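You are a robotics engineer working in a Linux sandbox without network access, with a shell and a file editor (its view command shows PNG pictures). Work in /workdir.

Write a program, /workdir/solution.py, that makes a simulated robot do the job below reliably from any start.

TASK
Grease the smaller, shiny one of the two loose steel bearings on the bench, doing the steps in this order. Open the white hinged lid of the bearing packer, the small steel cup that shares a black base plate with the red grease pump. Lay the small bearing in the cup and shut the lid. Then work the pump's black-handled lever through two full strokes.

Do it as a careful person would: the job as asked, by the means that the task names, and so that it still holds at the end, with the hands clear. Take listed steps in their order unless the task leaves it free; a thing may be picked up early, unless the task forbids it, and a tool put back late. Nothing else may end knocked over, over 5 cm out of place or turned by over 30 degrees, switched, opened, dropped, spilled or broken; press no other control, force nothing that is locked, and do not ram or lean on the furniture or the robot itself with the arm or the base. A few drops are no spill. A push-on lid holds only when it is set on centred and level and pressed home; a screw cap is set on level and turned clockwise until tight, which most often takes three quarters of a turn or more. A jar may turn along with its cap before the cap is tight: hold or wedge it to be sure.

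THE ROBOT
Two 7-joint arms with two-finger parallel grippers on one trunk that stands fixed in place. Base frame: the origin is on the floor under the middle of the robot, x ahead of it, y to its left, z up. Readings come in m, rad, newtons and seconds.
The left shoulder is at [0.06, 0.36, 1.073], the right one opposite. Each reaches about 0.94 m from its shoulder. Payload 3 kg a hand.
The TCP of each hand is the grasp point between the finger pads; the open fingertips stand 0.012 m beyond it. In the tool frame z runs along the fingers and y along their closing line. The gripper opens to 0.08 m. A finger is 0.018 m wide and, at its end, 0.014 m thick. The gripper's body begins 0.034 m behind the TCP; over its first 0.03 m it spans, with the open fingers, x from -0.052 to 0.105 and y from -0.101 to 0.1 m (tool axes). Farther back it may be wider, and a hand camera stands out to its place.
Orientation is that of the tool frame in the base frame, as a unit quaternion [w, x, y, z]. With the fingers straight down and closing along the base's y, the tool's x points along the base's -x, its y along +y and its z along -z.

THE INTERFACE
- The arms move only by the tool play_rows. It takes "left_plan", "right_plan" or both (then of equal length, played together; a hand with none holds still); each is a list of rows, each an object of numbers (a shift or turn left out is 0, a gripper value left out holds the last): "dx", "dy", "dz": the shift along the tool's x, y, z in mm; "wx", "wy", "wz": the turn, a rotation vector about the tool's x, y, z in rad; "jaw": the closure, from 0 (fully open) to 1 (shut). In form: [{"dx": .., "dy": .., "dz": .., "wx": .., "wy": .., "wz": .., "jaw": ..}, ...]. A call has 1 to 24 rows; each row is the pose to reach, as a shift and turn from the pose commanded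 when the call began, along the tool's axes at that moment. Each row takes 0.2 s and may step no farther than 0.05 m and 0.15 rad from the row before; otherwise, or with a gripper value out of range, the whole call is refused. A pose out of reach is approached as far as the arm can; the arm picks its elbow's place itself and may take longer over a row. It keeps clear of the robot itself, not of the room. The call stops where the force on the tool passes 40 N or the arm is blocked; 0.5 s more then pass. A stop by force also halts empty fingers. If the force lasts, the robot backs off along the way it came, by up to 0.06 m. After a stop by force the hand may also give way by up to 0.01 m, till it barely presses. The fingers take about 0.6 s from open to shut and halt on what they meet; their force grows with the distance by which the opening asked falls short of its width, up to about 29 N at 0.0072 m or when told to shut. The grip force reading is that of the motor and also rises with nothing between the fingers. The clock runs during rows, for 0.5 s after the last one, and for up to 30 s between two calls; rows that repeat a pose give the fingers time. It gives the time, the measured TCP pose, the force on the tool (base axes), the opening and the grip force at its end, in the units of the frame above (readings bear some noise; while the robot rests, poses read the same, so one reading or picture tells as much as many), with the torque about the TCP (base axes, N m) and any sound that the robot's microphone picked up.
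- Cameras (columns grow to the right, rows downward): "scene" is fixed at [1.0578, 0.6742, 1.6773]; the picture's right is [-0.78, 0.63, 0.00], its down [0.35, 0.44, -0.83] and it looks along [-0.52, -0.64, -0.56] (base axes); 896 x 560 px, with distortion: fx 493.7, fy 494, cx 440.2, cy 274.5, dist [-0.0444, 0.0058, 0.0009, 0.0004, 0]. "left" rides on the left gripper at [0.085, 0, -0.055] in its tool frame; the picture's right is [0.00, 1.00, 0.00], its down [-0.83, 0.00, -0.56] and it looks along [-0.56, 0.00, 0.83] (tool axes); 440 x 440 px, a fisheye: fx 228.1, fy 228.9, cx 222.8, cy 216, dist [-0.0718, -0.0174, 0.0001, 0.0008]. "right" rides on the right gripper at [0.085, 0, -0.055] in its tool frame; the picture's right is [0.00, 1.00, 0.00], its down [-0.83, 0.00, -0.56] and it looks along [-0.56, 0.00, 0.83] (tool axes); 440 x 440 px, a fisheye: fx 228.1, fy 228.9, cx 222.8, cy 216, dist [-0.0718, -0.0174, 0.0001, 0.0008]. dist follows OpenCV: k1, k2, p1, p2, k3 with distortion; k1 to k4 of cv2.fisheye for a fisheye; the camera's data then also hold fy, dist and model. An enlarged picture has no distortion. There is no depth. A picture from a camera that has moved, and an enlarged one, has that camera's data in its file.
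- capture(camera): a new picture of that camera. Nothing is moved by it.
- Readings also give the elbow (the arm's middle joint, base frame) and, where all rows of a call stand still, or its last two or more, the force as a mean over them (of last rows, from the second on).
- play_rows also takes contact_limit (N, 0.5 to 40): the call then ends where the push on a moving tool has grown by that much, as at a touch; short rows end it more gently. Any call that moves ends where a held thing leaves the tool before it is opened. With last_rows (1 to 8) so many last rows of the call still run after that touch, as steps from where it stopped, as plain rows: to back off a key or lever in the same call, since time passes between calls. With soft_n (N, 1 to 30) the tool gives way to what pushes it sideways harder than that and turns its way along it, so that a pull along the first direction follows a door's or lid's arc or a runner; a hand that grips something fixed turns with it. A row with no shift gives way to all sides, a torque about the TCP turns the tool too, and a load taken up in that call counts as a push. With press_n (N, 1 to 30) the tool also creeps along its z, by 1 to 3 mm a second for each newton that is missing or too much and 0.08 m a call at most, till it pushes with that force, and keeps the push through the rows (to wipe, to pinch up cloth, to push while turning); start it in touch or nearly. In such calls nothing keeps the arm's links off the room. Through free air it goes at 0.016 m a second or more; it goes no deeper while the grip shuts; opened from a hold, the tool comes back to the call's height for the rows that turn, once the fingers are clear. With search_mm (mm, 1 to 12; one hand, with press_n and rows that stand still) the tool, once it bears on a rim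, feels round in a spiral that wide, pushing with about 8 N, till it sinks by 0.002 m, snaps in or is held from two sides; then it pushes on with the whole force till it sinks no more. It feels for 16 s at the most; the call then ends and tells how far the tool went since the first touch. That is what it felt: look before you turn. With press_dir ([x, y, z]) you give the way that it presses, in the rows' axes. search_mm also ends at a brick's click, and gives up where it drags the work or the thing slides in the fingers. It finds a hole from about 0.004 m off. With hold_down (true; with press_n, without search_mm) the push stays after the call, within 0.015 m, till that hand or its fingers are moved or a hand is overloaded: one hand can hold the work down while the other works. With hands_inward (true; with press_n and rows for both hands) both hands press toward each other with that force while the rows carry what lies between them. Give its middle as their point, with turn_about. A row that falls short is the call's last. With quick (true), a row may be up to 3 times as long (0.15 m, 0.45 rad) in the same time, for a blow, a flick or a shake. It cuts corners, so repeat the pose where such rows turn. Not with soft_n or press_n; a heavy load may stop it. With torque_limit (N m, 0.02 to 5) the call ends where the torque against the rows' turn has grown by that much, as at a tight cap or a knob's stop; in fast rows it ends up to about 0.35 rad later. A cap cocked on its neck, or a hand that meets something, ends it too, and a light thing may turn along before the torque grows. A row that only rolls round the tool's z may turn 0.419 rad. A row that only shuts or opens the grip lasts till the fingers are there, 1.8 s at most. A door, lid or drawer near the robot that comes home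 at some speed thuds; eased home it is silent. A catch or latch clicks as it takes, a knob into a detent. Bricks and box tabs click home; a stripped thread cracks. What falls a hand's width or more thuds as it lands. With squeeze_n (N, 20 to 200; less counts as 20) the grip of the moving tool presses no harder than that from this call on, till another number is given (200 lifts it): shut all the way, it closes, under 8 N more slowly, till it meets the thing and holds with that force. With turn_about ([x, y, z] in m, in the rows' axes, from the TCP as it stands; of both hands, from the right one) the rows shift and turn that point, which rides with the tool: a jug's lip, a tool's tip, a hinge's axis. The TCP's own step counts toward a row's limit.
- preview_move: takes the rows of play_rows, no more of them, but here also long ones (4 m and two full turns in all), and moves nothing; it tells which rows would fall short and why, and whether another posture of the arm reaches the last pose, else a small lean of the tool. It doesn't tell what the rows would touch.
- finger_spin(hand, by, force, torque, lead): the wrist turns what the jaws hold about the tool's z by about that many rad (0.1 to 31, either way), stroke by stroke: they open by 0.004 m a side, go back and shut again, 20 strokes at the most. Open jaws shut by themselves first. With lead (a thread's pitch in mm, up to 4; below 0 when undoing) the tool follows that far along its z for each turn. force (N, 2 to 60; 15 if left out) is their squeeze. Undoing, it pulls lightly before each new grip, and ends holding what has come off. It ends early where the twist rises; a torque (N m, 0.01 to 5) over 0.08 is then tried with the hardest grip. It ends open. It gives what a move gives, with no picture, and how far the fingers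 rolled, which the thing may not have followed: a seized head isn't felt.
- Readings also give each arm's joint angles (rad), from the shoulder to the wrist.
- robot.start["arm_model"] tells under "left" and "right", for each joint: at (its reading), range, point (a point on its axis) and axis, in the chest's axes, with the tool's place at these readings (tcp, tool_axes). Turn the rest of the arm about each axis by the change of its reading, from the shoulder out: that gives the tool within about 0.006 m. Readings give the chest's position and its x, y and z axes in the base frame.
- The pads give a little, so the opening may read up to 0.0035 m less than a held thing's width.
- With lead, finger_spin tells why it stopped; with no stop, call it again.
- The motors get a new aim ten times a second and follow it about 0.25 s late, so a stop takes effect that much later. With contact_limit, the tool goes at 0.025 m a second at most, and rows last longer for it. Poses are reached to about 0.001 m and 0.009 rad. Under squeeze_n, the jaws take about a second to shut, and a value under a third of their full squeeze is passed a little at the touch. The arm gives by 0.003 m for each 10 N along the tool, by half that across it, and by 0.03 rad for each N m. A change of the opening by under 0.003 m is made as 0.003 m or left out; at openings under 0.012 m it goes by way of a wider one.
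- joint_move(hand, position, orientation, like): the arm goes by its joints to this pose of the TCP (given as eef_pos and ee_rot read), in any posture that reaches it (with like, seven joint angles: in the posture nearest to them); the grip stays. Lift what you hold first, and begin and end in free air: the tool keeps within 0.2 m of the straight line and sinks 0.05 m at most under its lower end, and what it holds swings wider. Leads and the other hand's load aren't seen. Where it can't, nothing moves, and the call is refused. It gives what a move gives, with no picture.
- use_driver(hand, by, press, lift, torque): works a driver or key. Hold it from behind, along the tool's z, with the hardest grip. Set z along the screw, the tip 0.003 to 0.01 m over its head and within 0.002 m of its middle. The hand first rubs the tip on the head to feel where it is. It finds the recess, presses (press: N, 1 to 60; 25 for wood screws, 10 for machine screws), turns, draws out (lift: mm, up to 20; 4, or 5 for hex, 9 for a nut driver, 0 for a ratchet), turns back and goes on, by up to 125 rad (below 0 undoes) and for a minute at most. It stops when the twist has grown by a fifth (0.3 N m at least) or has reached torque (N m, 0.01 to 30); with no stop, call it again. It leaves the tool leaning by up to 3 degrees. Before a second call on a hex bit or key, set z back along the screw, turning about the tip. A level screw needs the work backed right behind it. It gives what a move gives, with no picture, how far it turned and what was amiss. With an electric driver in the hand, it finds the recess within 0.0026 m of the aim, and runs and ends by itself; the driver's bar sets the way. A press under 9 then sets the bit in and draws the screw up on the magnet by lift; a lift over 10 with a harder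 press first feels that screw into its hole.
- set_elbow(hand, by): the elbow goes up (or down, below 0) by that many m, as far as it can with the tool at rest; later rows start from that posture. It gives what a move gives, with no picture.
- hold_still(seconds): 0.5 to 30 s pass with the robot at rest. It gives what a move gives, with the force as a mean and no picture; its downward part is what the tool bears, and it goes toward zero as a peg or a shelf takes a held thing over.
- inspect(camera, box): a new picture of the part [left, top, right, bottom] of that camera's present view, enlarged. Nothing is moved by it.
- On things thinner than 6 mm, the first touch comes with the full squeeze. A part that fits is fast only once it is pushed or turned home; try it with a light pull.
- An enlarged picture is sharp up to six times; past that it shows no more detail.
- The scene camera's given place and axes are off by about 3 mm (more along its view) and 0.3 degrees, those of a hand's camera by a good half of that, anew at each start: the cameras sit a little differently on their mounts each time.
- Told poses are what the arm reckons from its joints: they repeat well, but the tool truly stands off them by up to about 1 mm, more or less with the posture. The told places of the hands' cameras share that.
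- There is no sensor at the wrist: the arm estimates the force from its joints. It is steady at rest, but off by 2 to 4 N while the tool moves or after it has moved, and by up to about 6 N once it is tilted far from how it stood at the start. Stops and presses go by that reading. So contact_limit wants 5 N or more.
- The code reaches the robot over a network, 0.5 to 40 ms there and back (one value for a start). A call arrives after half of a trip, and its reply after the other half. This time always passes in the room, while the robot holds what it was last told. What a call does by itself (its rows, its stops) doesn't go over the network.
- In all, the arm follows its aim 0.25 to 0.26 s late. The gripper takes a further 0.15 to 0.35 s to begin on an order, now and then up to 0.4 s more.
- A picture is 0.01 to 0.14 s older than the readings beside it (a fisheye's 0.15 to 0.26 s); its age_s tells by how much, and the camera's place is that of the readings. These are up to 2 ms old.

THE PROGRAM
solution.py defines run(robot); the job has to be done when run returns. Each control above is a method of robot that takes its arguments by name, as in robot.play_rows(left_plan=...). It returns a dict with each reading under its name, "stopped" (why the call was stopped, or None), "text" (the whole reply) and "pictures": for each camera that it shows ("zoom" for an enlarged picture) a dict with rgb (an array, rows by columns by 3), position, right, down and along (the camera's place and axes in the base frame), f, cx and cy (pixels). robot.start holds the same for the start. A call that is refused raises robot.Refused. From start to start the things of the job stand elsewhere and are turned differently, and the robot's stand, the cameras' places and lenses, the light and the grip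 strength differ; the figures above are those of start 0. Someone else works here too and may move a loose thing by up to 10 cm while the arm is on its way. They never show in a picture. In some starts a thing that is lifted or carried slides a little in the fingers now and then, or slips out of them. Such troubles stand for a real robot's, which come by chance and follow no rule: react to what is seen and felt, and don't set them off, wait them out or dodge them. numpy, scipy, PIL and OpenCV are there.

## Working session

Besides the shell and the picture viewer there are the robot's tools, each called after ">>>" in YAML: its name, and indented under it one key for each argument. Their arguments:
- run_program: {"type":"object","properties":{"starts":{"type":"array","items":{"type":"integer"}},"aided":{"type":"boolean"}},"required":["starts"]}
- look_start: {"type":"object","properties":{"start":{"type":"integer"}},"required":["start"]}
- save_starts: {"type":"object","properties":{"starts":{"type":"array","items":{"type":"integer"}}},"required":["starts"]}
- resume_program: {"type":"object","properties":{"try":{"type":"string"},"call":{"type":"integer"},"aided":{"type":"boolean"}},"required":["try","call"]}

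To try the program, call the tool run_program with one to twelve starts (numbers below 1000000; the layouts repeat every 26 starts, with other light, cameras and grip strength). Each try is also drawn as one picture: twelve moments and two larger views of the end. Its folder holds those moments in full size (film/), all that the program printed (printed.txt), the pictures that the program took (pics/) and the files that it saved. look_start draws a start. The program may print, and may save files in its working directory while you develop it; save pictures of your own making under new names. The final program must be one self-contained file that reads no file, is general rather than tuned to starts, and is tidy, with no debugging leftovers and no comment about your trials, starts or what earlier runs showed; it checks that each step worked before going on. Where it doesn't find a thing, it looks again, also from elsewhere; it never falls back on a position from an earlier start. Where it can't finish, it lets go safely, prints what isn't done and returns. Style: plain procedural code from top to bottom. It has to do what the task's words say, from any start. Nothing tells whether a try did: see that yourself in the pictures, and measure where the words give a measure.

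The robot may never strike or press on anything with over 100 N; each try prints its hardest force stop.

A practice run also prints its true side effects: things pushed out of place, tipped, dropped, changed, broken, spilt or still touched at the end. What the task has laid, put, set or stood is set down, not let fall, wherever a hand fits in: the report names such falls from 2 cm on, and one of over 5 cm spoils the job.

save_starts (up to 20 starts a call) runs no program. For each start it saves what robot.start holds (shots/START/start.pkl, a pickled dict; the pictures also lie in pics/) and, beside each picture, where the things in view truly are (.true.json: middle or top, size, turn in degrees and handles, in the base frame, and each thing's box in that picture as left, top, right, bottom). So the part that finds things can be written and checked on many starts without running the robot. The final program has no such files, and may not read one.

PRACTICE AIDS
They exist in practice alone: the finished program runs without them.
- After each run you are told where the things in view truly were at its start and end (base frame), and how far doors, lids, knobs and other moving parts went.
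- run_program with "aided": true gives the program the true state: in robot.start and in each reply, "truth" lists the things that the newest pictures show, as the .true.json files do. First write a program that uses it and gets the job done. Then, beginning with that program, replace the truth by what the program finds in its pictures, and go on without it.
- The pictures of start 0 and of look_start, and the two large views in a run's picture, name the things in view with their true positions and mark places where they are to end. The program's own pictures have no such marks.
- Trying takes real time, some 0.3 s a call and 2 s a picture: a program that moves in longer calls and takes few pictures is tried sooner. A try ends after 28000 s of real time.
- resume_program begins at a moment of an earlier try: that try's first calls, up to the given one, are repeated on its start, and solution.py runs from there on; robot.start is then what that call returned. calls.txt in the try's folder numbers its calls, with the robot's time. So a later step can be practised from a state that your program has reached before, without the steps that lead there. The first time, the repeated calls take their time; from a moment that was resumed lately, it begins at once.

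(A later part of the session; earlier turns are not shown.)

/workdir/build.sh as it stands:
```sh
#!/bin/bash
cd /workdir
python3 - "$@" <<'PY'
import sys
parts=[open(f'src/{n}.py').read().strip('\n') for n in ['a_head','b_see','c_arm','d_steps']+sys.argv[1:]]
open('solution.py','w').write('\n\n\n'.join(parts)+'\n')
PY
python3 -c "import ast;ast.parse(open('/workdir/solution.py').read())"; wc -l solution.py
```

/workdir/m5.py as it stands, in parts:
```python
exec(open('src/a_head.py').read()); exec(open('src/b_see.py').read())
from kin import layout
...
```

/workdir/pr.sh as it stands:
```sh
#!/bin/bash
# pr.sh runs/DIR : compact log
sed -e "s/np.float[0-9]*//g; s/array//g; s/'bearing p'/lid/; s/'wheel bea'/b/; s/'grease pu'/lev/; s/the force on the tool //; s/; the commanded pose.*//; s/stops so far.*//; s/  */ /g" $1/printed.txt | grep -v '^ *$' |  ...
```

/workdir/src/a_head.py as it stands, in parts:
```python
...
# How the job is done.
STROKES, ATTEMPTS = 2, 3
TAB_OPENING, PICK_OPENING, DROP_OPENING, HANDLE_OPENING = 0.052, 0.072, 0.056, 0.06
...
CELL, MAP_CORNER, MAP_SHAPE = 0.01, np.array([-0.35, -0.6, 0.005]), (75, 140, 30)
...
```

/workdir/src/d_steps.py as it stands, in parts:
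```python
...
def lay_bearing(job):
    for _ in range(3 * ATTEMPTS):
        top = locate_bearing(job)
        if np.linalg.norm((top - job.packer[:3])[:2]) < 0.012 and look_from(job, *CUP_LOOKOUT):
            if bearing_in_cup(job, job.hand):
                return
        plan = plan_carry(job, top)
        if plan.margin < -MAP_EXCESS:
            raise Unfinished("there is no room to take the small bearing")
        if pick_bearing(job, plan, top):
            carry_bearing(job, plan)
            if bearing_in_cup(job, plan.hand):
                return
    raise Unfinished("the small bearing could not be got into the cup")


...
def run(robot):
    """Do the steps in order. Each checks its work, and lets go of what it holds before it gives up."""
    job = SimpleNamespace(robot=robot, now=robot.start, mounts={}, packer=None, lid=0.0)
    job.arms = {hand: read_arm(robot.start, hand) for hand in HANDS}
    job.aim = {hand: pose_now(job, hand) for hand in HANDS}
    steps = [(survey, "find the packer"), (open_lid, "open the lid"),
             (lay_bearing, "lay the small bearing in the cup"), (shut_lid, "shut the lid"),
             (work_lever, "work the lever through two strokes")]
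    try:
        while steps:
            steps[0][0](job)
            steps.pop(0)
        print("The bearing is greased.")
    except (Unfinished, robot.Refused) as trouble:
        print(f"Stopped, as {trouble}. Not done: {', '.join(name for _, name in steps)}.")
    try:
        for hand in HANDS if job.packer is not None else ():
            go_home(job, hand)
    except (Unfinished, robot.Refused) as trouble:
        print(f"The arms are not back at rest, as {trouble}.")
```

>>> run_program:
  starts: [26,53,30,62,63,68,49,57,64,73,78,89]
  aided: true

```text
start 26: the program ran to its end; ended at 178 s after 110 calls; force stops 1, the hardest at 40 N; side effects: none; picture: runs/023_start26/film.png
truly, at the start (base frame, m): bearing packer lid middle [0.797, 0.12, 0.974], turned to -0.0 degrees (shut 0.0, open 105.0); wheel bearing middle [0.836, 0.232, 0.907], turned 126.0 degrees; packer cup top [0.8, 0.12, 0.95], turned -90.0 degrees; grease pump lever middle [0.703, -0.01, 1.172], turned to -0.0 degrees (shut 0.0, open 30.0)
truly, at the end (base frame, m): bearing packer lid middle [0.797, 0.12, 0.974], turned to -0.0 degrees (shut 0.0, open 105.0); packer cup top [0.8, 0.12, 0.95], turned -90.0 degrees; grease pump lever middle [0.703, -0.01, 1.172], turned to -0.0 degrees (shut 0.0, open 30.0)
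truly, parts that move: bearing packer lid turns from 0 (shut) to 105 (open) degrees: -0 at the start, -0 to 105 on the way, -0 at the end; grease pump lever turns from 0 (shut) to 30 (open) degrees: -0 at the start, -0 to 30 on the way, -0 at the end; plug drawer slides from 0 (shut) to 312 (open) mm: 0 at the start, 0 to 0 on the way, 0 at the end; bearing heater switch turns from 0 (shut) to 50 (open) degrees: -0 at the start, -0 to -0 on the way, -0 at the end; spray bottle trigger turns from 0 (shut) to 20 (open) degrees: -0 at the start, -0 to -0 on the way, -0 at the end; tire pump handle slides from 0 (shut) to 150 (open) mm: -0 at the start, -0 to -0 on the way, -0 at the end; exhaust fan switch turns from 0 (shut) to 50 (open) degrees: -0 at the start, -0 to -0 on the way, -0 at the end

start 53: the program ran to its end; ended at 164 s after 108 calls; force stops 0; side effects: none; picture: runs/023_start53/film.png
truly, at the start (base frame, m): bearing packer lid middle [0.747, 0.02, 0.974], turned to -0.0 degrees (shut 0.0, open 105.0); wheel bearing middle [0.768, 0.117, 0.907], turned -18.0 degrees; packer cup top [0.75, 0.02, 0.95], turned -90.0 degrees; grease pump lever middle [0.653, -0.11, 1.172], turned to -0.0 degrees (shut 0.0, open 30.0)
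truly, at the end (base frame, m): bearing packer lid middle [0.747, 0.02, 0.974], turned to -0.0 degrees (shut 0.0, open 105.0); packer cup top [0.75, 0.02, 0.95], turned -90.0 degrees; grease pump lever middle [0.653, -0.11, 1.172], turned to -0.0 degrees (shut 0.0, open 30.0)
truly, parts that move: bearing packer lid turns from 0 (shut) to 105 (open) degrees: -0 at the start, -0 to 105 on the way, -0 at the end; grease pump lever turns from 0 (shut) to 30 (open) degrees: -0 at the start, -0 to 30 on the way, -0 at the end; plug drawer slides from 0 (shut) to 312 (open) mm: 0 at the start, 0 to 0 on the way, 0 at the end; spray bottle trigger turns from 0 (shut) to 20 (open) degrees: -0 at the start, -0 to -0 on the way, -0 at the end; bearing heater switch turns from 0 (shut) to 50 (open) degrees: -0 at the start, -0 to -0 on the way, -0 at the end; tire pump handle slides from 0 (shut) to 150 (open) mm: -0 at the start, -0 to -0 on the way, -0 at the end; exhaust fan switch turns from 0 (shut) to 50 (open) degrees: -0 at the start, -0 to -0 on the way, -0 at the end

start 30: the program ran to its end; ended at 193 s after 128 calls; force stops 1, the hardest at 40 N; side effects: none; picture: runs/023_start30/film.png
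truly, at the start (base frame, m): bearing packer lid middle [0.747, 0.07, 0.974], turned to -0.0 degrees (shut 0.0, open 105.0); wheel bearing middle [0.851, 0.325, 0.907], turned 85.0 degrees; packer cup top [0.75, 0.07, 0.95], turned -90.0 degrees; grease pump lever middle [0.653, -0.06, 1.172], turned to -0.0 degrees (shut 0.0, open 30.0)
truly, at the end (base frame, m): bearing packer lid middle [0.747, 0.07, 0.974], turned to -0.0 degrees (shut 0.0, open 105.0); packer cup top [0.75, 0.07, 0.95], turned -90.0 degrees; grease pump lever middle [0.653, -0.06, 1.172], turned to -0.0 degrees (shut 0.0, open 30.0)
truly, parts that move: bearing packer lid turns from 0 (shut) to 105 (open) degrees: -0 at the start, -0 to 105 on the way, -0 at the end; grease pump lever turns from 0 (shut) to 30 (open) degrees: -0 at the start, -0 to 30 on the way, -0 at the end; bearing heater switch turns from 0 (shut) to 50 (open) degrees: -0 at the start, -0 to -0 on the way, -0 at the end; plug drawer slides from 0 (shut) to 312 (open) mm: 0 at the start, 0 to 0 on the way, 0 at the end; spray bottle trigger turns from 0 (shut) to 20 (open) degrees: -0 at the start, -0 to -0 on the way, -0 at the end; tire pump handle slides from 0 (shut) to 150 (open) mm: -0 at the start, -0 to -0 on the way, -0 at the end; exhaust fan switch turns from 0 (shut) to 50 (open) degrees: -0 at the start, -0 to -0 on the way, -0 at the end

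start 62: the program ran to its end; ended at 163 s after 104 calls; force stops 0; side effects: none; picture: runs/023_start62/film.png
truly, at the start (base frame, m): bearing packer lid middle [0.847, 0.07, 0.974], turned to -0.0 degrees (shut 0.0, open 105.0); wheel bearing middle [0.892, 0.198, 0.907], turned 125.0 degrees; packer cup top [0.85, 0.07, 0.95], turned -90.0 degrees; grease pump lever middle [0.753, -0.06, 1.172], turned to -0.0 degrees (shut 0.0, open 30.0)
truly, at the end (base frame, m): bearing packer lid middle [0.847, 0.07, 0.974], turned to -0.0 degrees (shut 0.0, open 105.0); packer cup top [0.85, 0.07, 0.95], turned -90.0 degrees; grease pump lever middle [0.753, -0.06, 1.172], turned to -0.0 degrees (shut 0.0, open 30.0)
truly, parts that move: bearing packer lid turns from 0 (shut) to 105 (open) degrees: -0 at the start, -0 to 105 on the way, -0 at the end; grease pump lever turns from 0 (shut) to 30 (open) degrees: -0 at the start, -0 to 30 on the way, -0 at the end; bearing heater switch turns from 0 (shut) to 50 (open) degrees: -0 at the start, -0 to -0 on the way, -0 at the end; plug drawer slides from 0 (shut) to 312 (open) mm: 0 at the start, 0 to 0 on the way, 0 at the end; spray bottle trigger turns from 0 (shut) to 20 (open) degrees: -0 at the start, -0 to -0 on the way, -0 at the end; tire pump handle slides from 0 (shut) to 150 (open) mm: -0 at the start, -0 to -0 on the way, -0 at the end; exhaust fan switch turns from 0 (shut) to 50 (open) degrees: -0 at the start, -0 to -0 on the way, -0 at the end

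start 63: the program ran to its end; ended at 219 s after 148 calls; force stops 0; side effects: none; picture: runs/023_start63/film.png
truly, at the start (base frame, m): bearing packer lid middle [0.797, 0.07, 0.974], turned to -0.0 degrees (shut 0.0, open 105.0); wheel bearing middle [0.843, 0.206, 0.907], turned 144.0 degrees; packer cup top [0.8, 0.07, 0.95], turned -90.0 degrees; grease pump lever middle [0.703, -0.06, 1.172], turned to -0.0 degrees (shut 0.0, open 30.0)
truly, at the end (base frame, m): bearing packer lid middle [0.797, 0.07, 0.974], turned to -0.0 degrees (shut 0.0, open 105.0); packer cup top [0.8, 0.07, 0.95], turned -90.0 degrees; grease pump lever middle [0.703, -0.06, 1.172], turned to -0.0 degrees (shut 0.0, open 30.0)
truly, parts that move: bearing packer lid turns from 0 (shut) to 105 (open) degrees: -0 at the start, -0 to 105 on the way, -0 at the end; grease pump lever turns from 0 (shut) to 30 (open) degrees: -0 at the start, -0 to 30 on the way, -0 at the end; bearing heater switch turns from 0 (shut) to 50 (open) degrees: -0 at the start, -0 to -0 on the way, -0 at the end; plug drawer slides from 0 (shut) to 312 (open) mm: 0 at the start, 0 to 0 on the way, 0 at the end; spray bottle trigger turns from 0 (shut) to 20 (open) degrees: -0 at the start, -0 to -0 on the way, -0 at the end; tire pump handle slides from 0 (shut) to 150 (open) mm: -0 at the start, -0 to -0 on the way, -0 at the end; exhaust fan switch turns from 0 (shut) to 50 (open) degrees: -0 at the start, -0 to -0 on the way, -0 at the end

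start 68: the program ran to its end; ended at 187 s after 124 calls; force stops 0; side effects: none; picture: runs/023_start68/film.png
truly, at the start (base frame, m): bearing packer lid middle [0.797, 0.07, 0.974], turned to -0.0 degrees (shut 0.0, open 105.0); wheel bearing middle [0.861, 0.188, 0.907], turned -137.0 degrees; packer cup top [0.8, 0.07, 0.95], turned -90.0 degrees; grease pump lever middle [0.703, -0.06, 1.172], turned to -0.0 degrees (shut 0.0, open 30.0)
truly, at the end (base frame, m): bearing packer lid middle [0.797, 0.07, 0.974], turned to -0.0 degrees (shut 0.0, open 105.0); packer cup top [0.8, 0.07, 0.95], turned -90.0 degrees; grease pump lever middle [0.703, -0.06, 1.172], turned to -0.0 degrees (shut 0.0, open 30.0)
truly, parts that move: bearing packer lid turns from 0 (shut) to 105 (open) degrees: -0 at the start, -0 to 105 on the way, -0 at the end; grease pump lever turns from 0 (shut) to 30 (open) degrees: -0 at the start, -0 to 30 on the way, -0 at the end; bearing heater switch turns from 0 (shut) to 50 (open) degrees: -0 at the start, -0 to -0 on the way, -0 at the end; plug drawer slides from 0 (shut) to 312 (open) mm: 0 at the start, 0 to 0 on the way, 0 at the end; spray bottle trigger turns from 0 (shut) to 20 (open) degrees: -0 at the start, -0 to -0 on the way, -0 at the end; tire pump handle slides from 0 (shut) to 150 (open) mm: -0 at the start, -0 to -0 on the way, -0 at the end; exhaust fan switch turns from 0 (shut) to 50 (open) degrees: -0 at the start, -0 to -0 on the way, -0 at the end

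start 49: the program ran to its end; ended at 202 s after 135 calls; force stops 1, the hardest at 40 N; side effects: none; picture: runs/023_start49/film.png
truly, at the start (base frame, m): bearing packer lid middle [0.684, -0.514, 0.974], turned to -0.0 degrees (shut 0.0, open 105.0); wheel bearing middle [0.771, -0.377, 0.907], turned -171.0 degrees; packer cup top [0.686, -0.516, 0.95], turned -135.0 degrees; grease pump lever middle [0.525, -0.54, 1.172], turned to -0.0 degrees (shut 0.0, open 30.0)
truly, at the end (base frame, m): bearing packer lid middle [0.684, -0.514, 0.974], turned to -0.0 degrees (shut 0.0, open 105.0); packer cup top [0.686, -0.516, 0.95], turned -135.0 degrees; grease pump lever middle [0.525, -0.54, 1.172], turned to -0.0 degrees (shut 0.0, open 30.0)
truly, parts that move: bearing packer lid turns from 0 (shut) to 105 (open) degrees: -0 at the start, -0 to 105 on the way, -0 at the end; grease pump lever turns from 0 (shut) to 30 (open) degrees: -0 at the start, -0 to 30 on the way, -0 at the end; bearing heater switch turns from 0 (shut) to 50 (open) degrees: -0 at the start, -0 to -0 on the way, -0 at the end; plug drawer slides from 0 (shut) to 312 (open) mm: 0 at the start, 0 to 0 on the way, 0 at the end; spray bottle trigger turns from 0 (shut) to 20 (open) degrees: -0 at the start, -0 to -0 on the way, -0 at the end; tire pump handle slides from 0 (shut) to 150 (open) mm: -0 at the start, -0 to -0 on the way, -0 at the end; exhaust fan switch turns from 0 (shut) to 50 (open) degrees: -0 at the start, -0 to -0 on the way, -0 at the end

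start 57: the program ran to its end; ended at 176 s after 116 calls; force stops 0; side effects: none; picture: runs/023_start57/film.png
truly, at the start (base frame, m): bearing packer lid middle [0.847, 0.12, 0.974], turned to -0.0 degrees (shut 0.0, open 105.0); wheel bearing middle [0.678, 0.093, 0.907], turned 61.0 degrees; packer cup top [0.85, 0.12, 0.95], turned -90.0 degrees; grease pump lever middle [0.753, -0.01, 1.172], turned to -0.0 degrees (shut 0.0, open 30.0)
truly, at the end (base frame, m): bearing packer lid middle [0.847, 0.12, 0.974], turned to -0.0 degrees (shut 0.0, open 105.0); packer cup top [0.85, 0.12, 0.95], turned -90.0 degrees; grease pump lever middle [0.753, -0.01, 1.172], turned to -0.0 degrees (shut 0.0, open 30.0)
truly, parts that move: bearing packer lid turns from 0 (shut) to 105 (open) degrees: -0 at the start, -0 to 105 on the way, -0 at the end; grease pump lever turns from 0 (shut) to 30 (open) degrees: -0 at the start, -0 to 30 on the way, -0 at the end; plug drawer slides from 0 (shut) to 312 (open) mm: 0 at the start, 0 to 0 on the way, 0 at the end; bearing heater switch turns from 0 (shut) to 50 (open) degrees: -0 at the start, -0 to -0 on the way, -0 at the end; spray bottle trigger turns from 0 (shut) to 20 (open) degrees: -0 at the start, -0 to -0 on the way, -0 at the end; tire pump handle slides from 0 (shut) to 150 (open) mm: -0 at the start, -0 to -0 on the way, -0 at the end; exhaust fan switch turns from 0 (shut) to 50 (open) degrees: -0 at the start, -0 to -0 on the way, -0 at the end

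start 64: the program ran to its end; ended at 171 s after 112 calls; force stops 0; side effects: none; picture: runs/023_start64/film.png
truly, at the start (base frame, m): bearing packer lid middle [0.847, 0.02, 0.974], turned to -0.0 degrees (shut 0.0, open 105.0); wheel bearing middle [0.693, 0.211, 0.907], turned -155.0 degrees; packer cup top [0.85, 0.02, 0.95], turned -90.0 degrees; grease pump lever middle [0.753, -0.11, 1.172], turned to -0.0 degrees (shut 0.0, open 30.0)
truly, at the end (base frame, m): bearing packer lid middle [0.847, 0.02, 0.974], turned to -0.0 degrees (shut 0.0, open 105.0); packer cup top [0.85, 0.02, 0.95], turned -90.0 degrees; grease pump lever middle [0.753, -0.11, 1.172], turned to -0.0 degrees (shut 0.0, open 30.0)
truly, parts that move: bearing packer lid turns from 0 (shut) to 105 (open) degrees: -0 at the start, -0 to 105 on the way, -0 at the end; grease pump lever turns from 0 (shut) to 30 (open) degrees: -0 at the start, -0 to 30 on the way, -0 at the end; bearing heater switch turns from 0 (shut) to 50 (open) degrees: -0 at the start, -0 to -0 on the way, -0 at the end; plug drawer slides from 0 (shut) to 312 (open) mm: 0 at the start, 0 to 0 on the way, 0 at the end; spray bottle trigger turns from 0 (shut) to 20 (open) degrees: -0 at the start, -0 to -0 on the way, -0 at the end; tire pump handle slides from 0 (shut) to 150 (open) mm: -0 at the start, -0 to -0 on the way, -0 at the end; exhaust fan switch turns from 0 (shut) to 50 (open) degrees: -0 at the start, -0 to -0 on the way, -0 at the end

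start 73: the program ran to its end; ended at 166 s after 108 calls; force stops 0; side effects: none; picture: runs/023_start73/film.png
truly, at the start (base frame, m): bearing packer lid middle [0.847, 0.02, 0.974], turned to -0.0 degrees (shut 0.0, open 105.0); wheel bearing middle [0.741, -0.039, 0.907], turned 12.0 degrees; packer cup top [0.85, 0.02, 0.95], turned -90.0 degrees; grease pump lever middle [0.753, -0.11, 1.172], turned to -0.0 degrees (shut 0.0, open 30.0)
truly, at the end (base frame, m): bearing packer lid middle [0.847, 0.02, 0.974], turned to -0.0 degrees (shut 0.0, open 105.0); packer cup top [0.85, 0.02, 0.95], turned -90.0 degrees; grease pump lever middle [0.753, -0.11, 1.172], turned to -0.0 degrees (shut 0.0, open 30.0)
truly, parts that move: bearing packer lid turns from 0 (shut) to 105 (open) degrees: -0 at the start, -0 to 105 on the way, -0 at the end; grease pump lever turns from 0 (shut) to 30 (open) degrees: -0 at the start, -0 to 30 on the way, -0 at the end; plug drawer slides from 0 (shut) to 312 (open) mm: 0 at the start, 0 to 0 on the way, 0 at the end; bearing heater switch turns from 0 (shut) to 50 (open) degrees: -0 at the start, -0 to -0 on the way, -0 at the end; spray bottle trigger turns from 0 (shut) to 20 (open) degrees: -0 at the start, -0 to -0 on the way, -0 at the end; tire pump handle slides from 0 (shut) to 150 (open) mm: -0 at the start, -0 to -0 on the way, -0 at the end; filter drawer slides from 0 (shut) to 312 (open) mm: 0 at the start, 0 to 0 on the way, 0 at the end; exhaust fan switch turns from 0 (shut) to 50 (open) degrees: -0 at the start, -0 to -0 on the way, -0 at the end

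start 78: the program ran to its end; ended at 162 s after 104 calls; force stops 0; side effects: none; picture: runs/023_start78/film.png
truly, at the start (base frame, m): bearing packer lid middle [0.797, 0.12, 0.974], turned to -0.0 degrees (shut 0.0, open 105.0); wheel bearing middle [0.836, 0.232, 0.907], turned 126.0 degrees; packer cup top [0.8, 0.12, 0.95], turned -90.0 degrees; grease pump lever middle [0.703, -0.01, 1.172], turned to -0.0 degrees (shut 0.0, open 30.0)
truly, at the end (base frame, m): bearing packer lid middle [0.797, 0.12, 0.974], turned to -0.0 degrees (shut 0.0, open 105.0); wheel bearing middle [0.797, 0.12, 0.957], turned 171.0 degrees; packer cup top [0.8, 0.12, 0.95], turned -90.0 degrees; grease pump lever middle [0.703, -0.01, 1.172], turned to -0.0 degrees (shut 0.0, open 30.0)
truly, parts that move: bearing packer lid turns from 0 (shut) to 105 (open) degrees: -0 at the start, -0 to 105 on the way, -0 at the end; grease pump lever turns from 0 (shut) to 30 (open) degrees: -0 at the start, -0 to 30 on the way, -0 at the end; bearing heater switch turns from 0 (shut) to 50 (open) degrees: -0 at the start, -0 to -0 on the way, -0 at the end; plug drawer slides from 0 (shut) to 312 (open) mm: 0 at the start, 0 to 0 on the way, 0 at the end; spray bottle trigger turns from 0 (shut) to 20 (open) degrees: -0 at the start, -0 to -0 on the way, -0 at the end; tire pump handle slides from 0 (shut) to 150 (open) mm: -0 at the start, -0 to -0 on the way, -0 at the end; exhaust fan switch turns from 0 (shut) to 50 (open) degrees: -0 at the start, -0 to -0 on the way, -0 at the end

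start 89: the program ran to its end; ended at 164 s after 106 calls; force stops 0; side effects: none; picture: runs/023_start89/film.png
truly, at the start (base frame, m): bearing packer lid middle [0.797, 0.07, 0.974], turned to -0.0 degrees (shut 0.0, open 105.0); wheel bearing middle [0.843, 0.206, 0.907], turned 144.0 degrees; packer cup top [0.8, 0.07, 0.95], turned -90.0 degrees; grease pump lever middle [0.703, -0.06, 1.172], turned to -0.0 degrees (shut 0.0, open 30.0)
truly, at the end (base frame, m): bearing packer lid middle [0.797, 0.07, 0.974], turned to -0.0 degrees (shut 0.0, open 105.0); packer cup top [0.8, 0.07, 0.95], turned -90.0 degrees; grease pump lever middle [0.703, -0.06, 1.172], turned to -0.0 degrees (shut 0.0, open 30.0)
truly, parts that move: bearing packer lid turns from 0 (shut) to 105 (open) degrees: -0 at the start, -0 to 105 on the way, -0 at the end; grease pump lever turns from 0 (shut) to 30 (open) degrees: -0 at the start, -0 to 30 on the way, -0 at the end; bearing heater switch turns from 0 (shut) to 50 (open) degrees: -0 at the start, -0 to -0 on the way, -0 at the end; plug drawer slides from 0 (shut) to 312 (open) mm: 0 at the start, 0 to 0 on the way, 0 at the end; tire pump handle slides from 0 (shut) to 150 (open) mm: -0 at the start, -0 to -0 on the way, -0 at the end; exhaust fan switch turns from 0 (shut) to 50 (open) degrees: -0 at the start, -0 to -0 on the way, -0 at the end
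```

```bash
cd /workdir && python3 sm.py 023; for f in runs/023_*; do ./pr.sh $f | awk -v f=$f '/plan_carry/{p=1} p&&/^(fit_bearing)/{print f": "$0} /pick_bearing/{p=0}'; done | cut -c1-160
```

```text
023_start26 pk1.2,0.,-1.5,0.1,0.26 m=l50,l63,l76,l13,l75,l13,r42 lid=0.0,103.5,0.0 carry(l m19 l-22 y105>150) pickT bearT stroT stroT Fmax 27#95 Fj 4 dj 0.07#4 b=0.799,0.12,0.957,0 #106 t=167.9 play r n=4 stopped in row 3 right hand: the force on the tool passed its limi OK
023_start30 pk1.,-0.7,-0.2,-0.1,0.26 m=l41,l63,l73,l13,l43,l70,l13,r86 lid=0.0,105.0,0.0 carry(l m-3 l30 y75>-30) pickT finNone0.0 bearF carry(l m17 l38 y45>-15) pickT bearT stroT stroT Fmax 24#124 Fj 4 dj 0.05#2 b=0.746,0.072,0.957,0 #50 t=72.1 play l n=24 stopped in row 14 left hand: the held thing left the tool; the comm #116 t=168.7 play r n=4 stopped in row 4 right hand: the force on the tool passed its limi OK
023_start49 pk0.5,-1.3,-0.8,0.,0.27 m=r76,r44,r64,r17,r76,r40,r64,r14,r76,r43,r64,r100,r16,r36 lid=0.0,78.0,81.0,94.5,103.5,0.0 carry(r m12 l30 y0>-45) pickT bearT stroT stroT Fmax 31#131 Fj 5 dj 0.07#56 b=0.691,-0.519,0.957,0 #18 t=28.9 play r n=24 stopped in row 18 right hand: the held thing left the tool; the com #123 t=175.2 play r n=4 stopped in row 4 right hand: the force on the tool passed its limi OK
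023_start53 pk1.7,0.3,1.,-0.,0.25 m=l32,l63,l82,l13,l87,l13,r77 lid=0.0,103.5,0.0 carry(l m19 l-22 y90>150) pickT bearT stroT stroT Fmax 26#93 Fj 3 dj 0.08#81 b=0.748,0.023,0.957,0 OK
023_start57 pk1.3,0.3,-1.2,0.,0.25 m=l30,l63,l81,l13,l37,l63,l48,l13,r8 lid=0.0,105.0,0.0 finNone0.04 finNone0.01 carry(l m17 l38 y-15>-15) pickT bearT stroT stroT Fmax 21#23 Fj 4 dj 0.06#91 b=0.851,0.12,0.957,0 OK
023_start62 pk0.5,1.3,-1.3,-0.,0.26 m=l72,l63,l85,l11,l76,l11,r49 lid=0.0,105.0,0.0 carry(l m19 l-22 y135>150) pickT bearT stroT stroT Fmax 26#90 Fj 3 dj 0.06#62 b=0.847,0.072,0.957,0 OK
023_start63 pk1.5,-0.5,-0.5,0.,0.25 m=l56,l63,l82,l13,l81,l53,l52,l13,r82 lid=0.0,103.5,0.0 carry(l m12 l-15 y120>150) finNone0.0 pickF carry(l m17 l38 y60>-15) pickT finNone0.0 bearF carry(l m17 l38 y60>-15) pickT bearT stroT stroT Fmax 22#134 Fj 3 dj 0.06#2 b=0.802,0.07,0.957,0 #65 t=89.2 play l n=24 stopped in row 5 left hand: the held thing left the tool; the comma OK
023_start64 pk1.3,-0.2,-0.5,-0.,0.26 m=l69,l63,l82,l10,l87,l10,r41 lid=0.0,103.5,0.0 carry(l m17 l38 y-15>-15) pickT bearT stroT stroT Fmax 26#108 Fj 3 dj 0.15#14 b=0.851,0.019,0.957,0 OK
023_start68 pk0.7,0.,-1.3,0.,0.26 m=l60,l63,l82,l13,l66,l61,l13,r84 lid=0.0,103.5,0.0 carry(l m19 l-22 y120>150) finNone0.0 pickF carry(l m17 l38 y45>-15) pickT bearT stroT stroT Fmax 27#109 Fj 3 dj 0.05#52 b=0.801,0.07,0.957,0 OK
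023_start73 pk1.2,-0.2,-1.,-0.,0.27 m=l33,l63,l82,l10,l27,l10,r41 lid=0.0,103.5,0.0 carry(l m17 l38 y-15>-15) pickT bearT stroT stroT Fmax 21#104 Fj 4 dj 0.19#17 b=0.851,0.019,0.957,0 OK
023_start78 pk0.,0.,-0.5,-0.1,0.25 m=l52,l63,l78,l13,l71,l13,r43 lid=0.0,105.0,0.0 carry(l m19 l-22 y105>150) pickT bearT stroT stroT Fmax 15#24 Fj 5 dj 0.05#64 b=0.797,0.12,0.957,0 OK
023_start89 pk1.,0.5,-1.,0.1,0.25 m=l33,l63,l42,l13,l52,l13,r82 lid=0.0,105.0,0.0 carry(l m13 l-22 y150>150) pickT bearT stroT stroT Fmax 20#92 Fj 3 dj 0.08#2 b=0.8,0.072,0.957,0 OK
runs/023_start26: fit_bearing [0.0s]: ((([0.8381, 0.2295, 0.914 ]), 'err mm', ([ 2.1, -2.5, -0. ])), 'moved', ([-0.2, 1.5, 1.5]), 'tilt', ([ 0. , -0.01]), 0.47)
runs/023_start26: fit_bearing [0.1s]: ((([0.839 , 0.2266, 0.9136]), 'err mm', ([ 3. , -5.4, -0.4])), 'moved', ([-1.1, 2.1, 1.1]), 'tilt', ([ 0. , -0.03]), 0.38)
runs/023_start30: fit_bearing [0.0s]: ((([0.8527, 0.3248, 0.9131]), 'err mm', ([ 1.7, -0.2, -0.9])), 'moved', ([ 0.2, 0. , -0.6]), 'tilt', ([-0.04, 0.01]), 0.41
runs/023_start30: fit_bearing [0.1s]: ((([0.8527, 0.3247, 0.9137]), 'err mm', ([ 1.7, -0.3, -0.3])), 'moved', ([ 0. , -0.6, -0. ]), 'tilt', ([-0.01, 0.02]), 0.4
runs/023_start30: fit_bearing [0.1s]: ((([0.8365, 0.2677, 0.9133]), 'err mm', ([ 1.5, -0.3, -0.7])), 'moved', ([ 0. , -0.5, -0.5]), 'tilt', ([-0.01, -0.02]), 0.
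runs/023_start30: fit_bearing [0.0s]: ((([0.8365, 0.2677, 0.914 ]), 'err mm', ([ 1.5, -0.3, -0. ])), 'moved', ([-1. , -1. , 0.2]), 'tilt', ([0.02, 0.02]), 0.4)
runs/023_start49: fit_bearing [0.1s]: ((([ 0.7714, -0.3766, 0.9143]), 'err mm', ([0.4, 0.4, 0.3])), 'moved', ([-1.1, 0.2, 1. ]), 'tilt', ([0.03, 0.01]), 0.43)
runs/023_start49: fit_bearing [0.1s]: ((([ 0.7714, -0.3766, 0.9144]), 'err mm', ([0.4, 0.4, 0.4])), 'moved', ([-0.5, -1.5, 1.1]), 'tilt', ([ 0.02, -0.01]), 0.4)
runs/023_start53: fit_bearing [0.0s]: ((([0.7682, 0.1148, 0.915 ]), 'err mm', ([ 0.2, -2.2, 1. ])), 'moved', ([0., 0., 0.]), 'tilt', ([0., 0.]), 0.4)
runs/023_start53: fit_bearing [0.0s]: ((([0.7681, 0.1131, 0.915 ]), 'err mm', ([ 0.1, -3.9, 1. ])), 'moved', ([-0.2, -0.2, 0. ]), 'tilt', ([ 0. , -0.01]), 0.32)
runs/023_start57: fit_bearing [0.1s]: ((([0.6787, 0.0935, 0.9146]), 'err mm', ([0.7, 0.5, 0.6])), 'moved', ([-0.5, 0.7, 1.9]), 'tilt', ([ 0.06, -0.05]), 0.38)
runs/023_start57: fit_bearing [0.1s]: ((([0.6782, 0.0933, 0.9127]), 'err mm', ([ 0.2, 0.3, -1.3])), 'moved', ([-1. , 0.4, -0.1]), 'tilt', ([-0., 0.]), 0.36)
runs/023_start62: fit_bearing [0.0s]: ((([0.8942, 0.1969, 0.9136]), 'err mm', ([ 2.2, -1.1, -0.4])), 'moved', ([-0.8, 0.2, 0.8]), 'tilt', ([0., 0.]), 0.38)
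runs/023_start62: fit_bearing [0.0s]: ((([0.8942, 0.1971, 0.9147]), 'err mm', ([ 2.2, -0.9, 0.7])), 'moved', ([-2.5, 3.2, 1.9]), 'tilt', ([0. , 0.01]), 0.28)
runs/023_start63: fit_bearing [0.0s]: ((([0.866 , 0.2873, 0.9138]), 'err mm', ([ 1. , 1.3, -0.2])), 'moved', ([ 0. , -0.2, 0.3]), 'tilt', ([0.03, 0.03]), 0.39)
runs/023_start63: fit_bearing [0.1s]: ((([0.8658, 0.2868, 0.9122]), 'err mm', ([ 0.8, 0.8, -1.8])), 'moved', ([-0.7, -1.5, -1.3]), 'tilt', ([-0.05, 0.01]), 0.39
runs/023_start63: fit_bearing [0.0s]: ((([0.8645, 0.2885, 0.9148]), 'err mm', ([1.5, 1.5, 0.8])), 'moved', ([0. , 0. , 1.4]), 'tilt', ([0.06, 0.05]), 0.39)
runs/023_start63: fit_bearing [0.1s]: ((([0.864 , 0.2878, 0.912 ]), 'err mm', ([ 1. , 0.8, -2. ])), 'moved', ([-0.5, -1.7, -1.5]), 'tilt', ([-0.02, -0.02]), 0.3
runs/023_start64: fit_bearing [0.0s]: ((([0.6934, 0.2113, 0.9132]), 'err mm', ([ 0.4, 0.3, -0.8])), 'moved', ([ 0.2, 0. , -0.3]), 'tilt', ([ 0.02, -0.01]), 0.38
runs/023_start64: fit_bearing [0.1s]: ((([0.6932, 0.2113, 0.9138]), 'err mm', ([ 0.2, 0.3, -0.2])), 'moved', ([-0.7, 0.5, 0.3]), 'tilt', ([ 0.02, -0.02]), 0.35)
runs/023_start68: fit_bearing [0.0s]: ((([0.8548, 0.258 , 0.9126]), 'err mm', ([ 0.8, 0. , -1.4])), 'moved', ([ 0. , 0. , -0.2]), 'tilt', ([-0.26, -0.19]), 0.39
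runs/023_start68: fit_bearing [0.1s]: ((([0.8547, 0.2577, 0.9112]), 'err mm', ([ 0.7, -0.3, -2.8])), 'moved', ([-1. , -0.3, -1.6]), 'tilt', ([-0.28, -0.22]), 0.
runs/023_start73: fit_bearing [0.0s]: ((([ 0.7411, -0.0389, 0.9108]), 'err mm', ([ 0.1, 0.1, -3.2])), 'moved', ([ 0.3, 0.4, -2.2]), 'tilt', ([-0.15, 0.1 ]), 0.3
runs/023_start73: fit_bearing [0.0s]: ((([ 0.7409, -0.0387, 0.912 ]), 'err mm', ([-0.1, 0.3, -2. ])), 'moved', ([-0.7, -0.4, -1. ]), 'tilt', ([-0.01, 0.02]), 0.
runs/023_start78: fit_bearing [0.0s]: ((([0.8363, 0.2278, 0.9133]), 'err mm', ([ 0.3, -4.2, -0.7])), 'moved', ([-0.2, -0.2, -0.2]), 'tilt', ([ 0. , -0.01]), 0.3
runs/023_start78: fit_bearing [0.0s]: ((([0.8363, 0.2276, 0.9142]), 'err mm', ([ 0.3, -4.4, 0.2])), 'moved', ([-0.5, 1.8, 0.7]), 'tilt', ([ 0.01, -0.01]), 0.32)
runs/023_start89: fit_bearing [0.0s]: ((([0.842, 0.204, 0.913]), 'err mm', ([-1., -2., -1.])), 'moved', ([0., 0., 0.]), 'tilt', ([-0.01, 0. ]), 0.34)
runs/023_start89: fit_bearing [0.0s]: ((([0.842 , 0.2043, 0.913 ]), 'err mm', ([-1. , -1.7, -1. ])), 'moved', ([ 0. , -0.2, 0. ]), 'tilt', ([-0.01, 0. ]), 0.3)
```

```bash
cd /workdir && for f in runs/01[6-9]_* runs/02*; do ./pr.sh $f | grep -B1 "^bearing_in_cup" | grep fit_bearing | grep -o "'moved'.*" | sed "s|^|${f:5} |"; done; ./pr.sh runs/023_start49 | sed -n '22,85p' | cut -c1-170
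```

```text
016_start23 'moved', ([ 0.7, 0.7, -1.4]), 'tilt', ([0.02, 0.01]), 0.3)
016_start27 'moved', ([ 0.9, -0.9, -0.5]), 'tilt', ([-0.02, 0. ]), 0.26)
016_start30 'moved', ([ 0.5, 0. , -0.7]), 'tilt', ([-0.06, -0.05]), 0.25)
016_start36 'moved', ([-1.6, 1. , 1. ]), 'tilt', ([0.01, 0. ]), 0.3)
016_start37 'moved', ([-1.4, 1. , 1.2]), 'tilt', ([0., 0.]), 0.29)
016_start38 'moved', ([1. , 0.3, 0.5]), 'tilt', ([ 0.03, -0.02]), 0.28)
016_start42 'moved', ([ 0.2, -0.5, 0.2]), 'tilt', ([-0.02, 0. ]), 0.3)
016_start47 'moved', ([-0.3, 0.3, -1.9]), 'tilt', ([-0.04, -0.01]), 0.26)
016_start49 'moved', ([ 1.2, -0.7, 0. ]), 'tilt', ([0.02, 0.01]), 0.31)
016_start75 'moved', ([0.7, 0.2, 0.5]), 'tilt', ([ 0.05, -0.06]), 0.25)
017_start0 'moved', ([0.2, 0.2, 0.2]), 'tilt', ([-0.01, 0. ]), 0.29)
017_start12 'moved', ([ 0.7, 0. , -0.5]), 'tilt', ([ 0.01, -0.08]), 0.27)
017_start23 'moved', ([ 1.3, 1. , -1.9]), 'tilt', ([0.04, 0.01]), 0.27)
017_start27 'moved', ([-1. , 0.3, -0.2]), 'tilt', ([ 0.05, -0.05]), 0.24)
017_start36 'moved', ([-0.7, 0. , -0.3]), 'tilt', ([-0.1 , -0.09]), 0.26)
017_start38 'moved', ([ 0.9, 0.2, -0.8]), 'tilt', ([0. , 0.01]), 0.29)
017_start47 'moved', ([ 0. , 0. , -0.3]), 'tilt', ([0.06, 0.03]), 0.27)
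017_start49 'moved', ([-0.2, -0.7, 0.2]), 'tilt', ([ 0.01, -0.01]), 0.31)
018_start14 'moved', ([0.5, 0. , 0.3]), 'tilt', ([0.05, 0.06]), 0.29)
018_start17 'moved', ([1.4, 0. , 0.3]), 'tilt', ([ 0.01, -0.05]), 0.3)
018_start19 'moved', ([ 0.7, 0.4, -2.4]), 'tilt', ([-0.03, -0. ]), 0.29)
018_start2 'moved', ([ 1.2, -0.2, -0.8]), 'tilt', ([-0.01, -0.01]), 0.37)
018_start21 'moved', ([-0.7, 0.7, -6.2]), 'tilt', ([0.21, 0.15]), 0.21)
018_start21 'moved', ([-0.7, 0.7, 4.2]), 'tilt', ([-0.32, -0.01]), 0.33)
018_start3 'moved', ([ 0.5, 0. , -0.5]), 'tilt', ([-0. , 0.02]), 0.27)
018_start5 'moved', ([-0.3, 1. , 2.7]), 'tilt', ([-0.3 , 0.01]), 0.3)
018_start7 'moved', ([-1.3, 0.4, -0.2]), 'tilt', ([0.05, 0.06]), 0.24)
018_start8 'moved', ([-0.2, 0.3, -0.6]), 'tilt', ([0.02, 0.04]), 0.25)
018_start9 'moved', ([-0.7, -1. , -6. ]), 'tilt', ([0.01, 0.4 ]), 0.18)
018_start9 'moved', ([0. , 0.5, 1.2]), 'tilt', ([-0.01, 0.05]), 0.27)
019_start21 'moved', ([ 1.2, 0.3, -0.2]), 'tilt', ([0.03, 0.03]), 0.3)
019_start3 'moved', ([ 0.7, -0.3, -0.9]), 'tilt', ([-0.02, -0.02]), 0.27)
019_start31 'moved', ([ 0. , -0.6, 6.6]), 'tilt', ([0.22, 0.01]), 0.24)
019_start31 'moved', ([0. , 1.4, 4.4]), 'tilt', ([-0.29, 0.01]), 0.33)
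019_start31 'moved', ([ 0.4, 0.5, -0.9]), 'tilt', ([-0.04, 0.01]), 0.31)
019_start33 'moved', ([-1., 0., -0.]), 'tilt', ([ 0.17, -0.01]), 0.27)
019_start35 'moved', ([-0.3, 0.4, -0.9]), 'tilt', ([ 0.04, -0.03]), 0.26)
019_start5 'moved', ([ 0.7, -0.4, -1. ]), 'tilt', ([-0.01, 0.08]), 0.29)
019_start9 'moved', ([-0.9, 0.7, 0.9]), 'tilt', ([-0.01, -0.01]), 0.31)
022_start101 'moved', ([ 1. , -0.2, -2.1]), 'tilt', ([0.05, 0.03]), 0.31)
022_start40 'moved', ([-0.2, 0.5, -0.8]), 'tilt', ([0. , 0.01]), 0.27)
022_start45 'moved', ([ 0.7, 0.5, -1.4]), 'tilt', ([-0.03, -0.02]), 0.27)
022_start48 'moved', ([-0. , 0. , 0.4]), 'tilt', ([-0. , -0.01]), 0.35)
022_start50 'moved', ([0.4, 0.4, 0.4]), 'tilt', ([0.03, 0.04]), 0.28)
022_start56 'moved', ([-2.2, 1.8, 1.7]), 'tilt', ([-0.01, 0. ]), 0.32)
022_start82 'moved', ([ 0.3, -0.7, -0.1]), 'tilt', ([0.01, 0.06]), 0.27)
022_start9 'moved', ([0. , 0.3, 0.3]), 'tilt', ([ 0. , -0.01]), 0.3)
023_start26 'moved', ([-1.9, 0.4, 1.5]), 'tilt', ([ 0. , -0.01]), 0.41)
023_start30 'moved', ([-0.5, 0.9, -0.4]), 'tilt', ([-0.04, -0.02]), 0.27)
023_start49 'moved', ([ 0.9, 2.5, -6.1]), 'tilt', ([ 0.02, -0.04]), 0.29)
023_start53 'moved', ([-0.6, 0.8, 0.6]), 'tilt', ([0., 0.]), 0.3)
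023_start57 'moved', ([ 0.2, 0. , -0.3]), 'tilt', ([-0.01, -0. ]), 0.3)
023_start62 'moved', ([-1.5, 1.2, 1.2]), 'tilt', ([0.01, 0.01]), 0.32)
023_start63 'moved', ([ 0.2, 0.4, -0.9]), 'tilt', ([ 0.02, -0. ]), 0.28)
023_start64 'moved', ([ 0.8, -0.5, 0.5]), 'tilt', ([ 0.04, -0.05]), 0.28)
023_start68 'moved', ([ 0.2, 0.4, -0.2]), 'tilt', ([0. , 0.01]), 0.25)
023_start73 'moved', ([-0.6, -0.7, 0.5]), 'tilt', ([ 0.05, -0. ]), 0.29)
023_start78 'moved', ([-1.6, 0.9, 1. ]), 'tilt', ([0., 0.]), 0.26)
023_start89 'moved', ([ 0.7, -0.5, -0.5]), 'tilt', ([0., 0.]), 0.3)
choose_path [0.9s]: ('right', 20, ([ 0.07, 0.12, -0.2 , 2.08, -0.3 , 0.82, -2.28]), (0.017))
 #13 t=17.1 play r n=1 p=[-0.1331 0.0364 0.1413] F=[-1.8, 2.6, -0.9] w=0.0519 g=0.0 
 #14 t=18.3 join r dj=0.01 p=[-0.1345 0.0355 0.2227] F=[-3.3, 2.7, -2.0] w=0.0519 g=0.0 
 #15 t=20.8 join r dj=0.01 p=[-0.0647 0.0057 0.1291] F=[0.1, -0.6, 1.0] w=0.0519 g=0.0 
 #16 t=23.4 play r n=3 p=[-0.0523 0.0001 0.0801] F=[-0.6, 0.9, 1.1] w=0.0519 g=0.2 
 #17 t=24.9 play r n=1 p=[-0.0522 0.0007 0.0803] F=[3.2, 0.5, 0.5] w=0.0304 g=18.0 
 #18 t=28.9 play r n=24 p=[ 0.0189 -0.0001 0.1665] F=[-1.8, 1.5, -0.1] w=0.0187 g=0.0 stopped in row 18 (right hand): the held thing left the tool
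 #19 t=30.2 play r n=1 p=[0.0188 0.0003 0.1665] F=[-0.5, 0.9, -0.3] w=0.0515 g=0.1 
 #20 t=32.0 play r n=6 p=[0.0031 0.0064 0.2241] F=[0.4, -0.6, 1.3] w=0.0515 g=0.1 
 #22 capture right {lid: 82.1, b: ([0.771, -0.377, 0.907], 0), lev: -0.0}
look [0.0s]: [ 85.4 1. -56.3]
lid_angle [0.2s]: 78.0
choose_path [0.1s]: ('right', 50, ([ 0.2 , 0.3 , -0.05, 1.76, -0.91, 0.79, -1.63]), (0.076))
 #23 t=34.4 play r n=1 p=[0.003 0.0062 0.2239] F=[0.5, -0.6, 1.5] w=0.0796 g=0.0 
 #24 t=36.5 join r dj=0.03 p=[-0.0811 0.2004 0.2016] F=[-0.5, 1.5, -1.1] w=0.0796 g=0.2 
 #26 capture right {lid: 82.1, b: ([0.771, -0.377, 0.907], 0), lev: -0.0}
look [0.0s]: [ 85. 1.4 -56.3]
choose_path [0.1s]: ('right', 48, ([ 0.05, 0.13, -0.17, 2. , -0.5 , 0.66, -2.13]), (0.04))
 #27 t=38.4 play r n=1 p=[-0.0811 0.2004 0.2016] F=[-0.9, 1.8, -1.4] w=0.0796 g=0.2 
 #28 t=39.9 join r dj=0.07 p=[-0.0263 0.0497 0.1902] F=[-0.7, 1.5, -0.2] w=0.0796 g=0.0 
 #30 capture right {lid: 82.1, b: ([0.771, -0.377, 0.907], 0), lev: -0.0}
look [0.0s]: [ 84.9 1. -56.3]
choose_path [0.1s]: ('right', 52, ([ 0.14, -0.05, -0.07, 2.39, -1.64, 0.71, -0.97]), (0.064))
 #31 t=41.8 play r n=1 p=[-0.0262 0.05 0.19 ] F=[-0.8, 1.6, -0.9] w=0.0796 g=0.1 
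 #32 t=44.1 join r dj=0.01 p=[-0.135 0.0401 0.1393] F=[-1.4, 2.4, -1.4] w=0.0796 g=0.0 
 #34 capture right {lid: 82.1, b: ([0.771, -0.377, 0.907], 0), lev: -0.0}
look [0.0s]: [ 84.8 1. -56.4]
lid_angle [0.6s]: 81.0
choose_path [0.8s]: ('right', 12, ([-0.06, 0.26, -0.21, 1.66, -0.04, 1.08, -2.59]), (0.014))
 #35 t=47.8 play r n=1 p=[-0.1349 0.04 0.139 ] F=[-1.6, 3.1, -1.3] w=0.0515 g=0.1 
 #36 t=50.1 join r dj=0.02 p=[-0.1661 0.0009 0.4069] F=[-2.5, 1.3, -2.9] w=0.0515 g=0.2 
 #37 t=53.8 join r dj=0.05 p=[ 0.0125 -0.0091 0.3147] F=[0.2, 1.6, 0.0] w=0.0515 g=0.1 
 #38 t=54.8 join r dj=0.04 p=[ 0.0227 -0.0005 0.2181] F=[-0.5, -0.1, -0.7] w=0.0515 g=0.0 
 #39 t=57.3 play r n=3 p=[ 0.0313 -0.0007 0.169 ] F=[0.0, 1.4, 0.1] w=0.0515 g=0.0 
 #40 t=59.0 play r n=1 p=[0.0311 0.0007 0.1687] F=[0.6, 4.1, 0.3] w=0.03 g=17.8 
 #41 t=64.4 play r n=24 p=[0.0626 0.0005 0.166 ] F=[-1.8, 4.4, 0.4] w=0.03 g=18.5 
 #42 t=65.3 play r n=2 p=[0.064 0.0007 0.1657] F=[-2.5, 4.0, -0.2] w=0.03 g=18.6 
 #43 t=66.3 play r n=2 p=[0.0657 0.0006 0.165 ] F=[-2.3, 4.7, 0.9] w=0.03 g=18.8 
 #44 t=67.2 play r n=2 p=[0.0676 0.0005 0.1646] F=[-1.7, 4.7, 1.0] w=0.03 g=18.9 
 #45 t=68.1 play r n=2 p=[0.0676 0.0005 0.1646] F=[-6.8, 8.4, 1.0] w=0.03 g=18.2 
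 #46 t=69.5 play r n=1 p=[0.0677 0.0005 0.1646] F=[-0.7, 1.6, 1.1] w=0.0519 g=0.0 
 #47 t=71.4 play r n=7 p=[0.0594 0. 0.2241] F=[-0.3, -0.1, 1.1] w=0.0519 g=0.0 
 #49 capture right {lid: 105.0, b: ([0.771, -0.377, 0.907], 0), lev: -0.0}
look [0.0s]: [ 85.3 1.2 -56.4]
lid_angle [0.1s]: 94.5
choose_path [0.1s]: ('right', 50, ([ 0.2 , 0.3 , -0.05, 1.76, -0.91, 0.79, -1.63]), (0.076))
 #50 t=74.3 play r n=1 p=[ 0.0596 -0. 0.2237] F=[-0.1, -0.6, 1.1] w=0.08 g=0.0 
 #51 t=76.4 join r dj=0.03 p=[-0.0879 0.1904 0.3059] F=[-0.4, 4.3, -2.2] w=0.08 g=0.0 
 #52 t=77.5 join r dj=0.02 p=[-0.0815 0.2003 0.2007] F=[-1.4, 1.2, -1.2] w=0.08 g=0.1 
 #54 capture right {lid: 105.0, b: ([0.771, -0.377, 0.907], 0), lev: -0.0}
look [0.0s]: [ 85.3 1. -56. ]
choose_path [0.1s]: ('right', 48, ([ 0.05, 0.13, -0.17, 2. , -0.5 , 0.66, -2.13]), (0.043))
 #55 t=79.4 play r n=1 p=[-0.0815 0.2001 0.201 ] F=[-1.5, 1.3, -1.0] w=0.08 g=0.1 
 #56 t=81.7 join r dj=0.07 p=[-0.0266 0.0507 0.1903] F=[-1.3, 1.6, -0.2] w=0.08 g=0.0 
 #58 capture right {lid: 105.0, b: ([0.771, -0.377, 0.907], 0), lev: -0.0}
look [0.0s]: [ 85.1 1.3 -56.1]
choose_path [0.1s]: ('right', 52, ([ 0.14, -0.05, -0.07, 2.39, -1.64, 0.71, -0.97]), (0.064))
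 #59 t=84.3 play r n=1 p=[-0.026 0.0499 0.1899] F=[-1.2, 0.6, -0.3] w=0.08 g=0.1 
 #60 t=86.7 join r dj=0.01 p=[-0.1348 0.0402 0.1389] F=[-1.6, 0.7, -2.4] w=0.08 g=0.1 
 #62 capture right {lid: 105.0, b: ([0.771, -0.377, 0.907], 0), lev: -0.0}
look [0.0s]: [ 85. 1.6 -56.4]
lid_angle [0.7s]: 103.5
 #64 capture scene {lid: 105.0, b: ([0.771, -0.377, 0.907], 0), lev: -0.0}
look [0.0s]: 
```

```bash
cd /workdir && python3 - <<'E'
p='src/d_steps.py'; s=open(p).read()
old='''    job = SimpleNamespace(robot=robot, now=robot.start, mounts={}, packer=None, lid=0.0)
'''
new='''    job = SimpleNamespace(robot=robot, now=robot.start, mounts={}, packer=None, lid=0.0,
                          clutter=np.ones(MAP_SHAPE))
'''
assert old in s; s=s.replace(old,new)
open(p,'w').write(s)
p='src/a_head.py'; s=open(p).read()
s=s.replace("STROKES, ATTEMPTS = 2, 3","STROKES, ATTEMPTS = 2, 4")
open(p,'w').write(s)
p='src/d_steps.py'; s=open(p).read()
s=s.replace("range(3 * ATTEMPTS)","range(2 * ATTEMPTS)")
open(p,'w').write(s)
E
./build.sh && python3 - <<'E'
import ast,re
src=open('/workdir/solution.py').read(); t=ast.parse(src)
loads={n.id for n in ast.walk(t) if isinstance(n,ast.Name) and isinstance(n.ctx,ast.Load)}
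top=set()
for n in t.body:
    if isinstance(n,(ast.FunctionDef,ast.ClassDef)): top.add(n.name)
    elif isinstance(n,ast.Assign): top|={m.id for tg in n.targets for m in ast.walk(tg) if isinstance(m,ast.Name)}
    elif isinstance(n,(ast.Import,ast.ImportFrom)): top|={(a.asname or a.name) for a in n.names}
print('unused top',top-loads)
import builtins
for f in [n for n in ast.walk(t) if isinstance(n,ast.FunctionDef)]:
    st={m.id for m in ast.walk(f) if isinstance(m,ast.Name) and isinstance(m.ctx,ast.Store)}|{a.arg for m in ast.walk(f) if isinstance(m,ast.arguments) for a in m.args+([m.kwarg] if m.kwarg else [])}
    ld={m.id for m in ast.walk(f) if isinstance(m,ast.Name) and isinstance(m.ctx,ast.Load)}
    if st-ld-{'_'}: print(f.name,'unused',st-ld-{'_'})
    und=ld-st-top-set(dir(builtins))-{m.name for m in ast.walk(f) if isinstance(m,(ast.FunctionDef,ast.ExceptHandler))}
    if und: print(f.name,'undefined?',und)
attrs=set(re.findall(r'view\.(\w+)',src)); print(attrs)
print(max(map(len,src.split('\n'))), [w for w in ('truth','open(','print(') if w in src], src.count('print('))
E
```

```text
1025 solution.py
unused top {'run'}
contrast undefined? {'edge', 'tool', 'place', 'view'}
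contrast undefined? {'views', 'spread'}
sharpness undefined? {'views', 'spread'}
{'bare', 'white', 'redness', 'fisheye', 'wood', 'red', 'grey', 'dist', 'warm', 'axes', 'focal', 'middle', 'light', 'place'}
105 ['print('] 3
```

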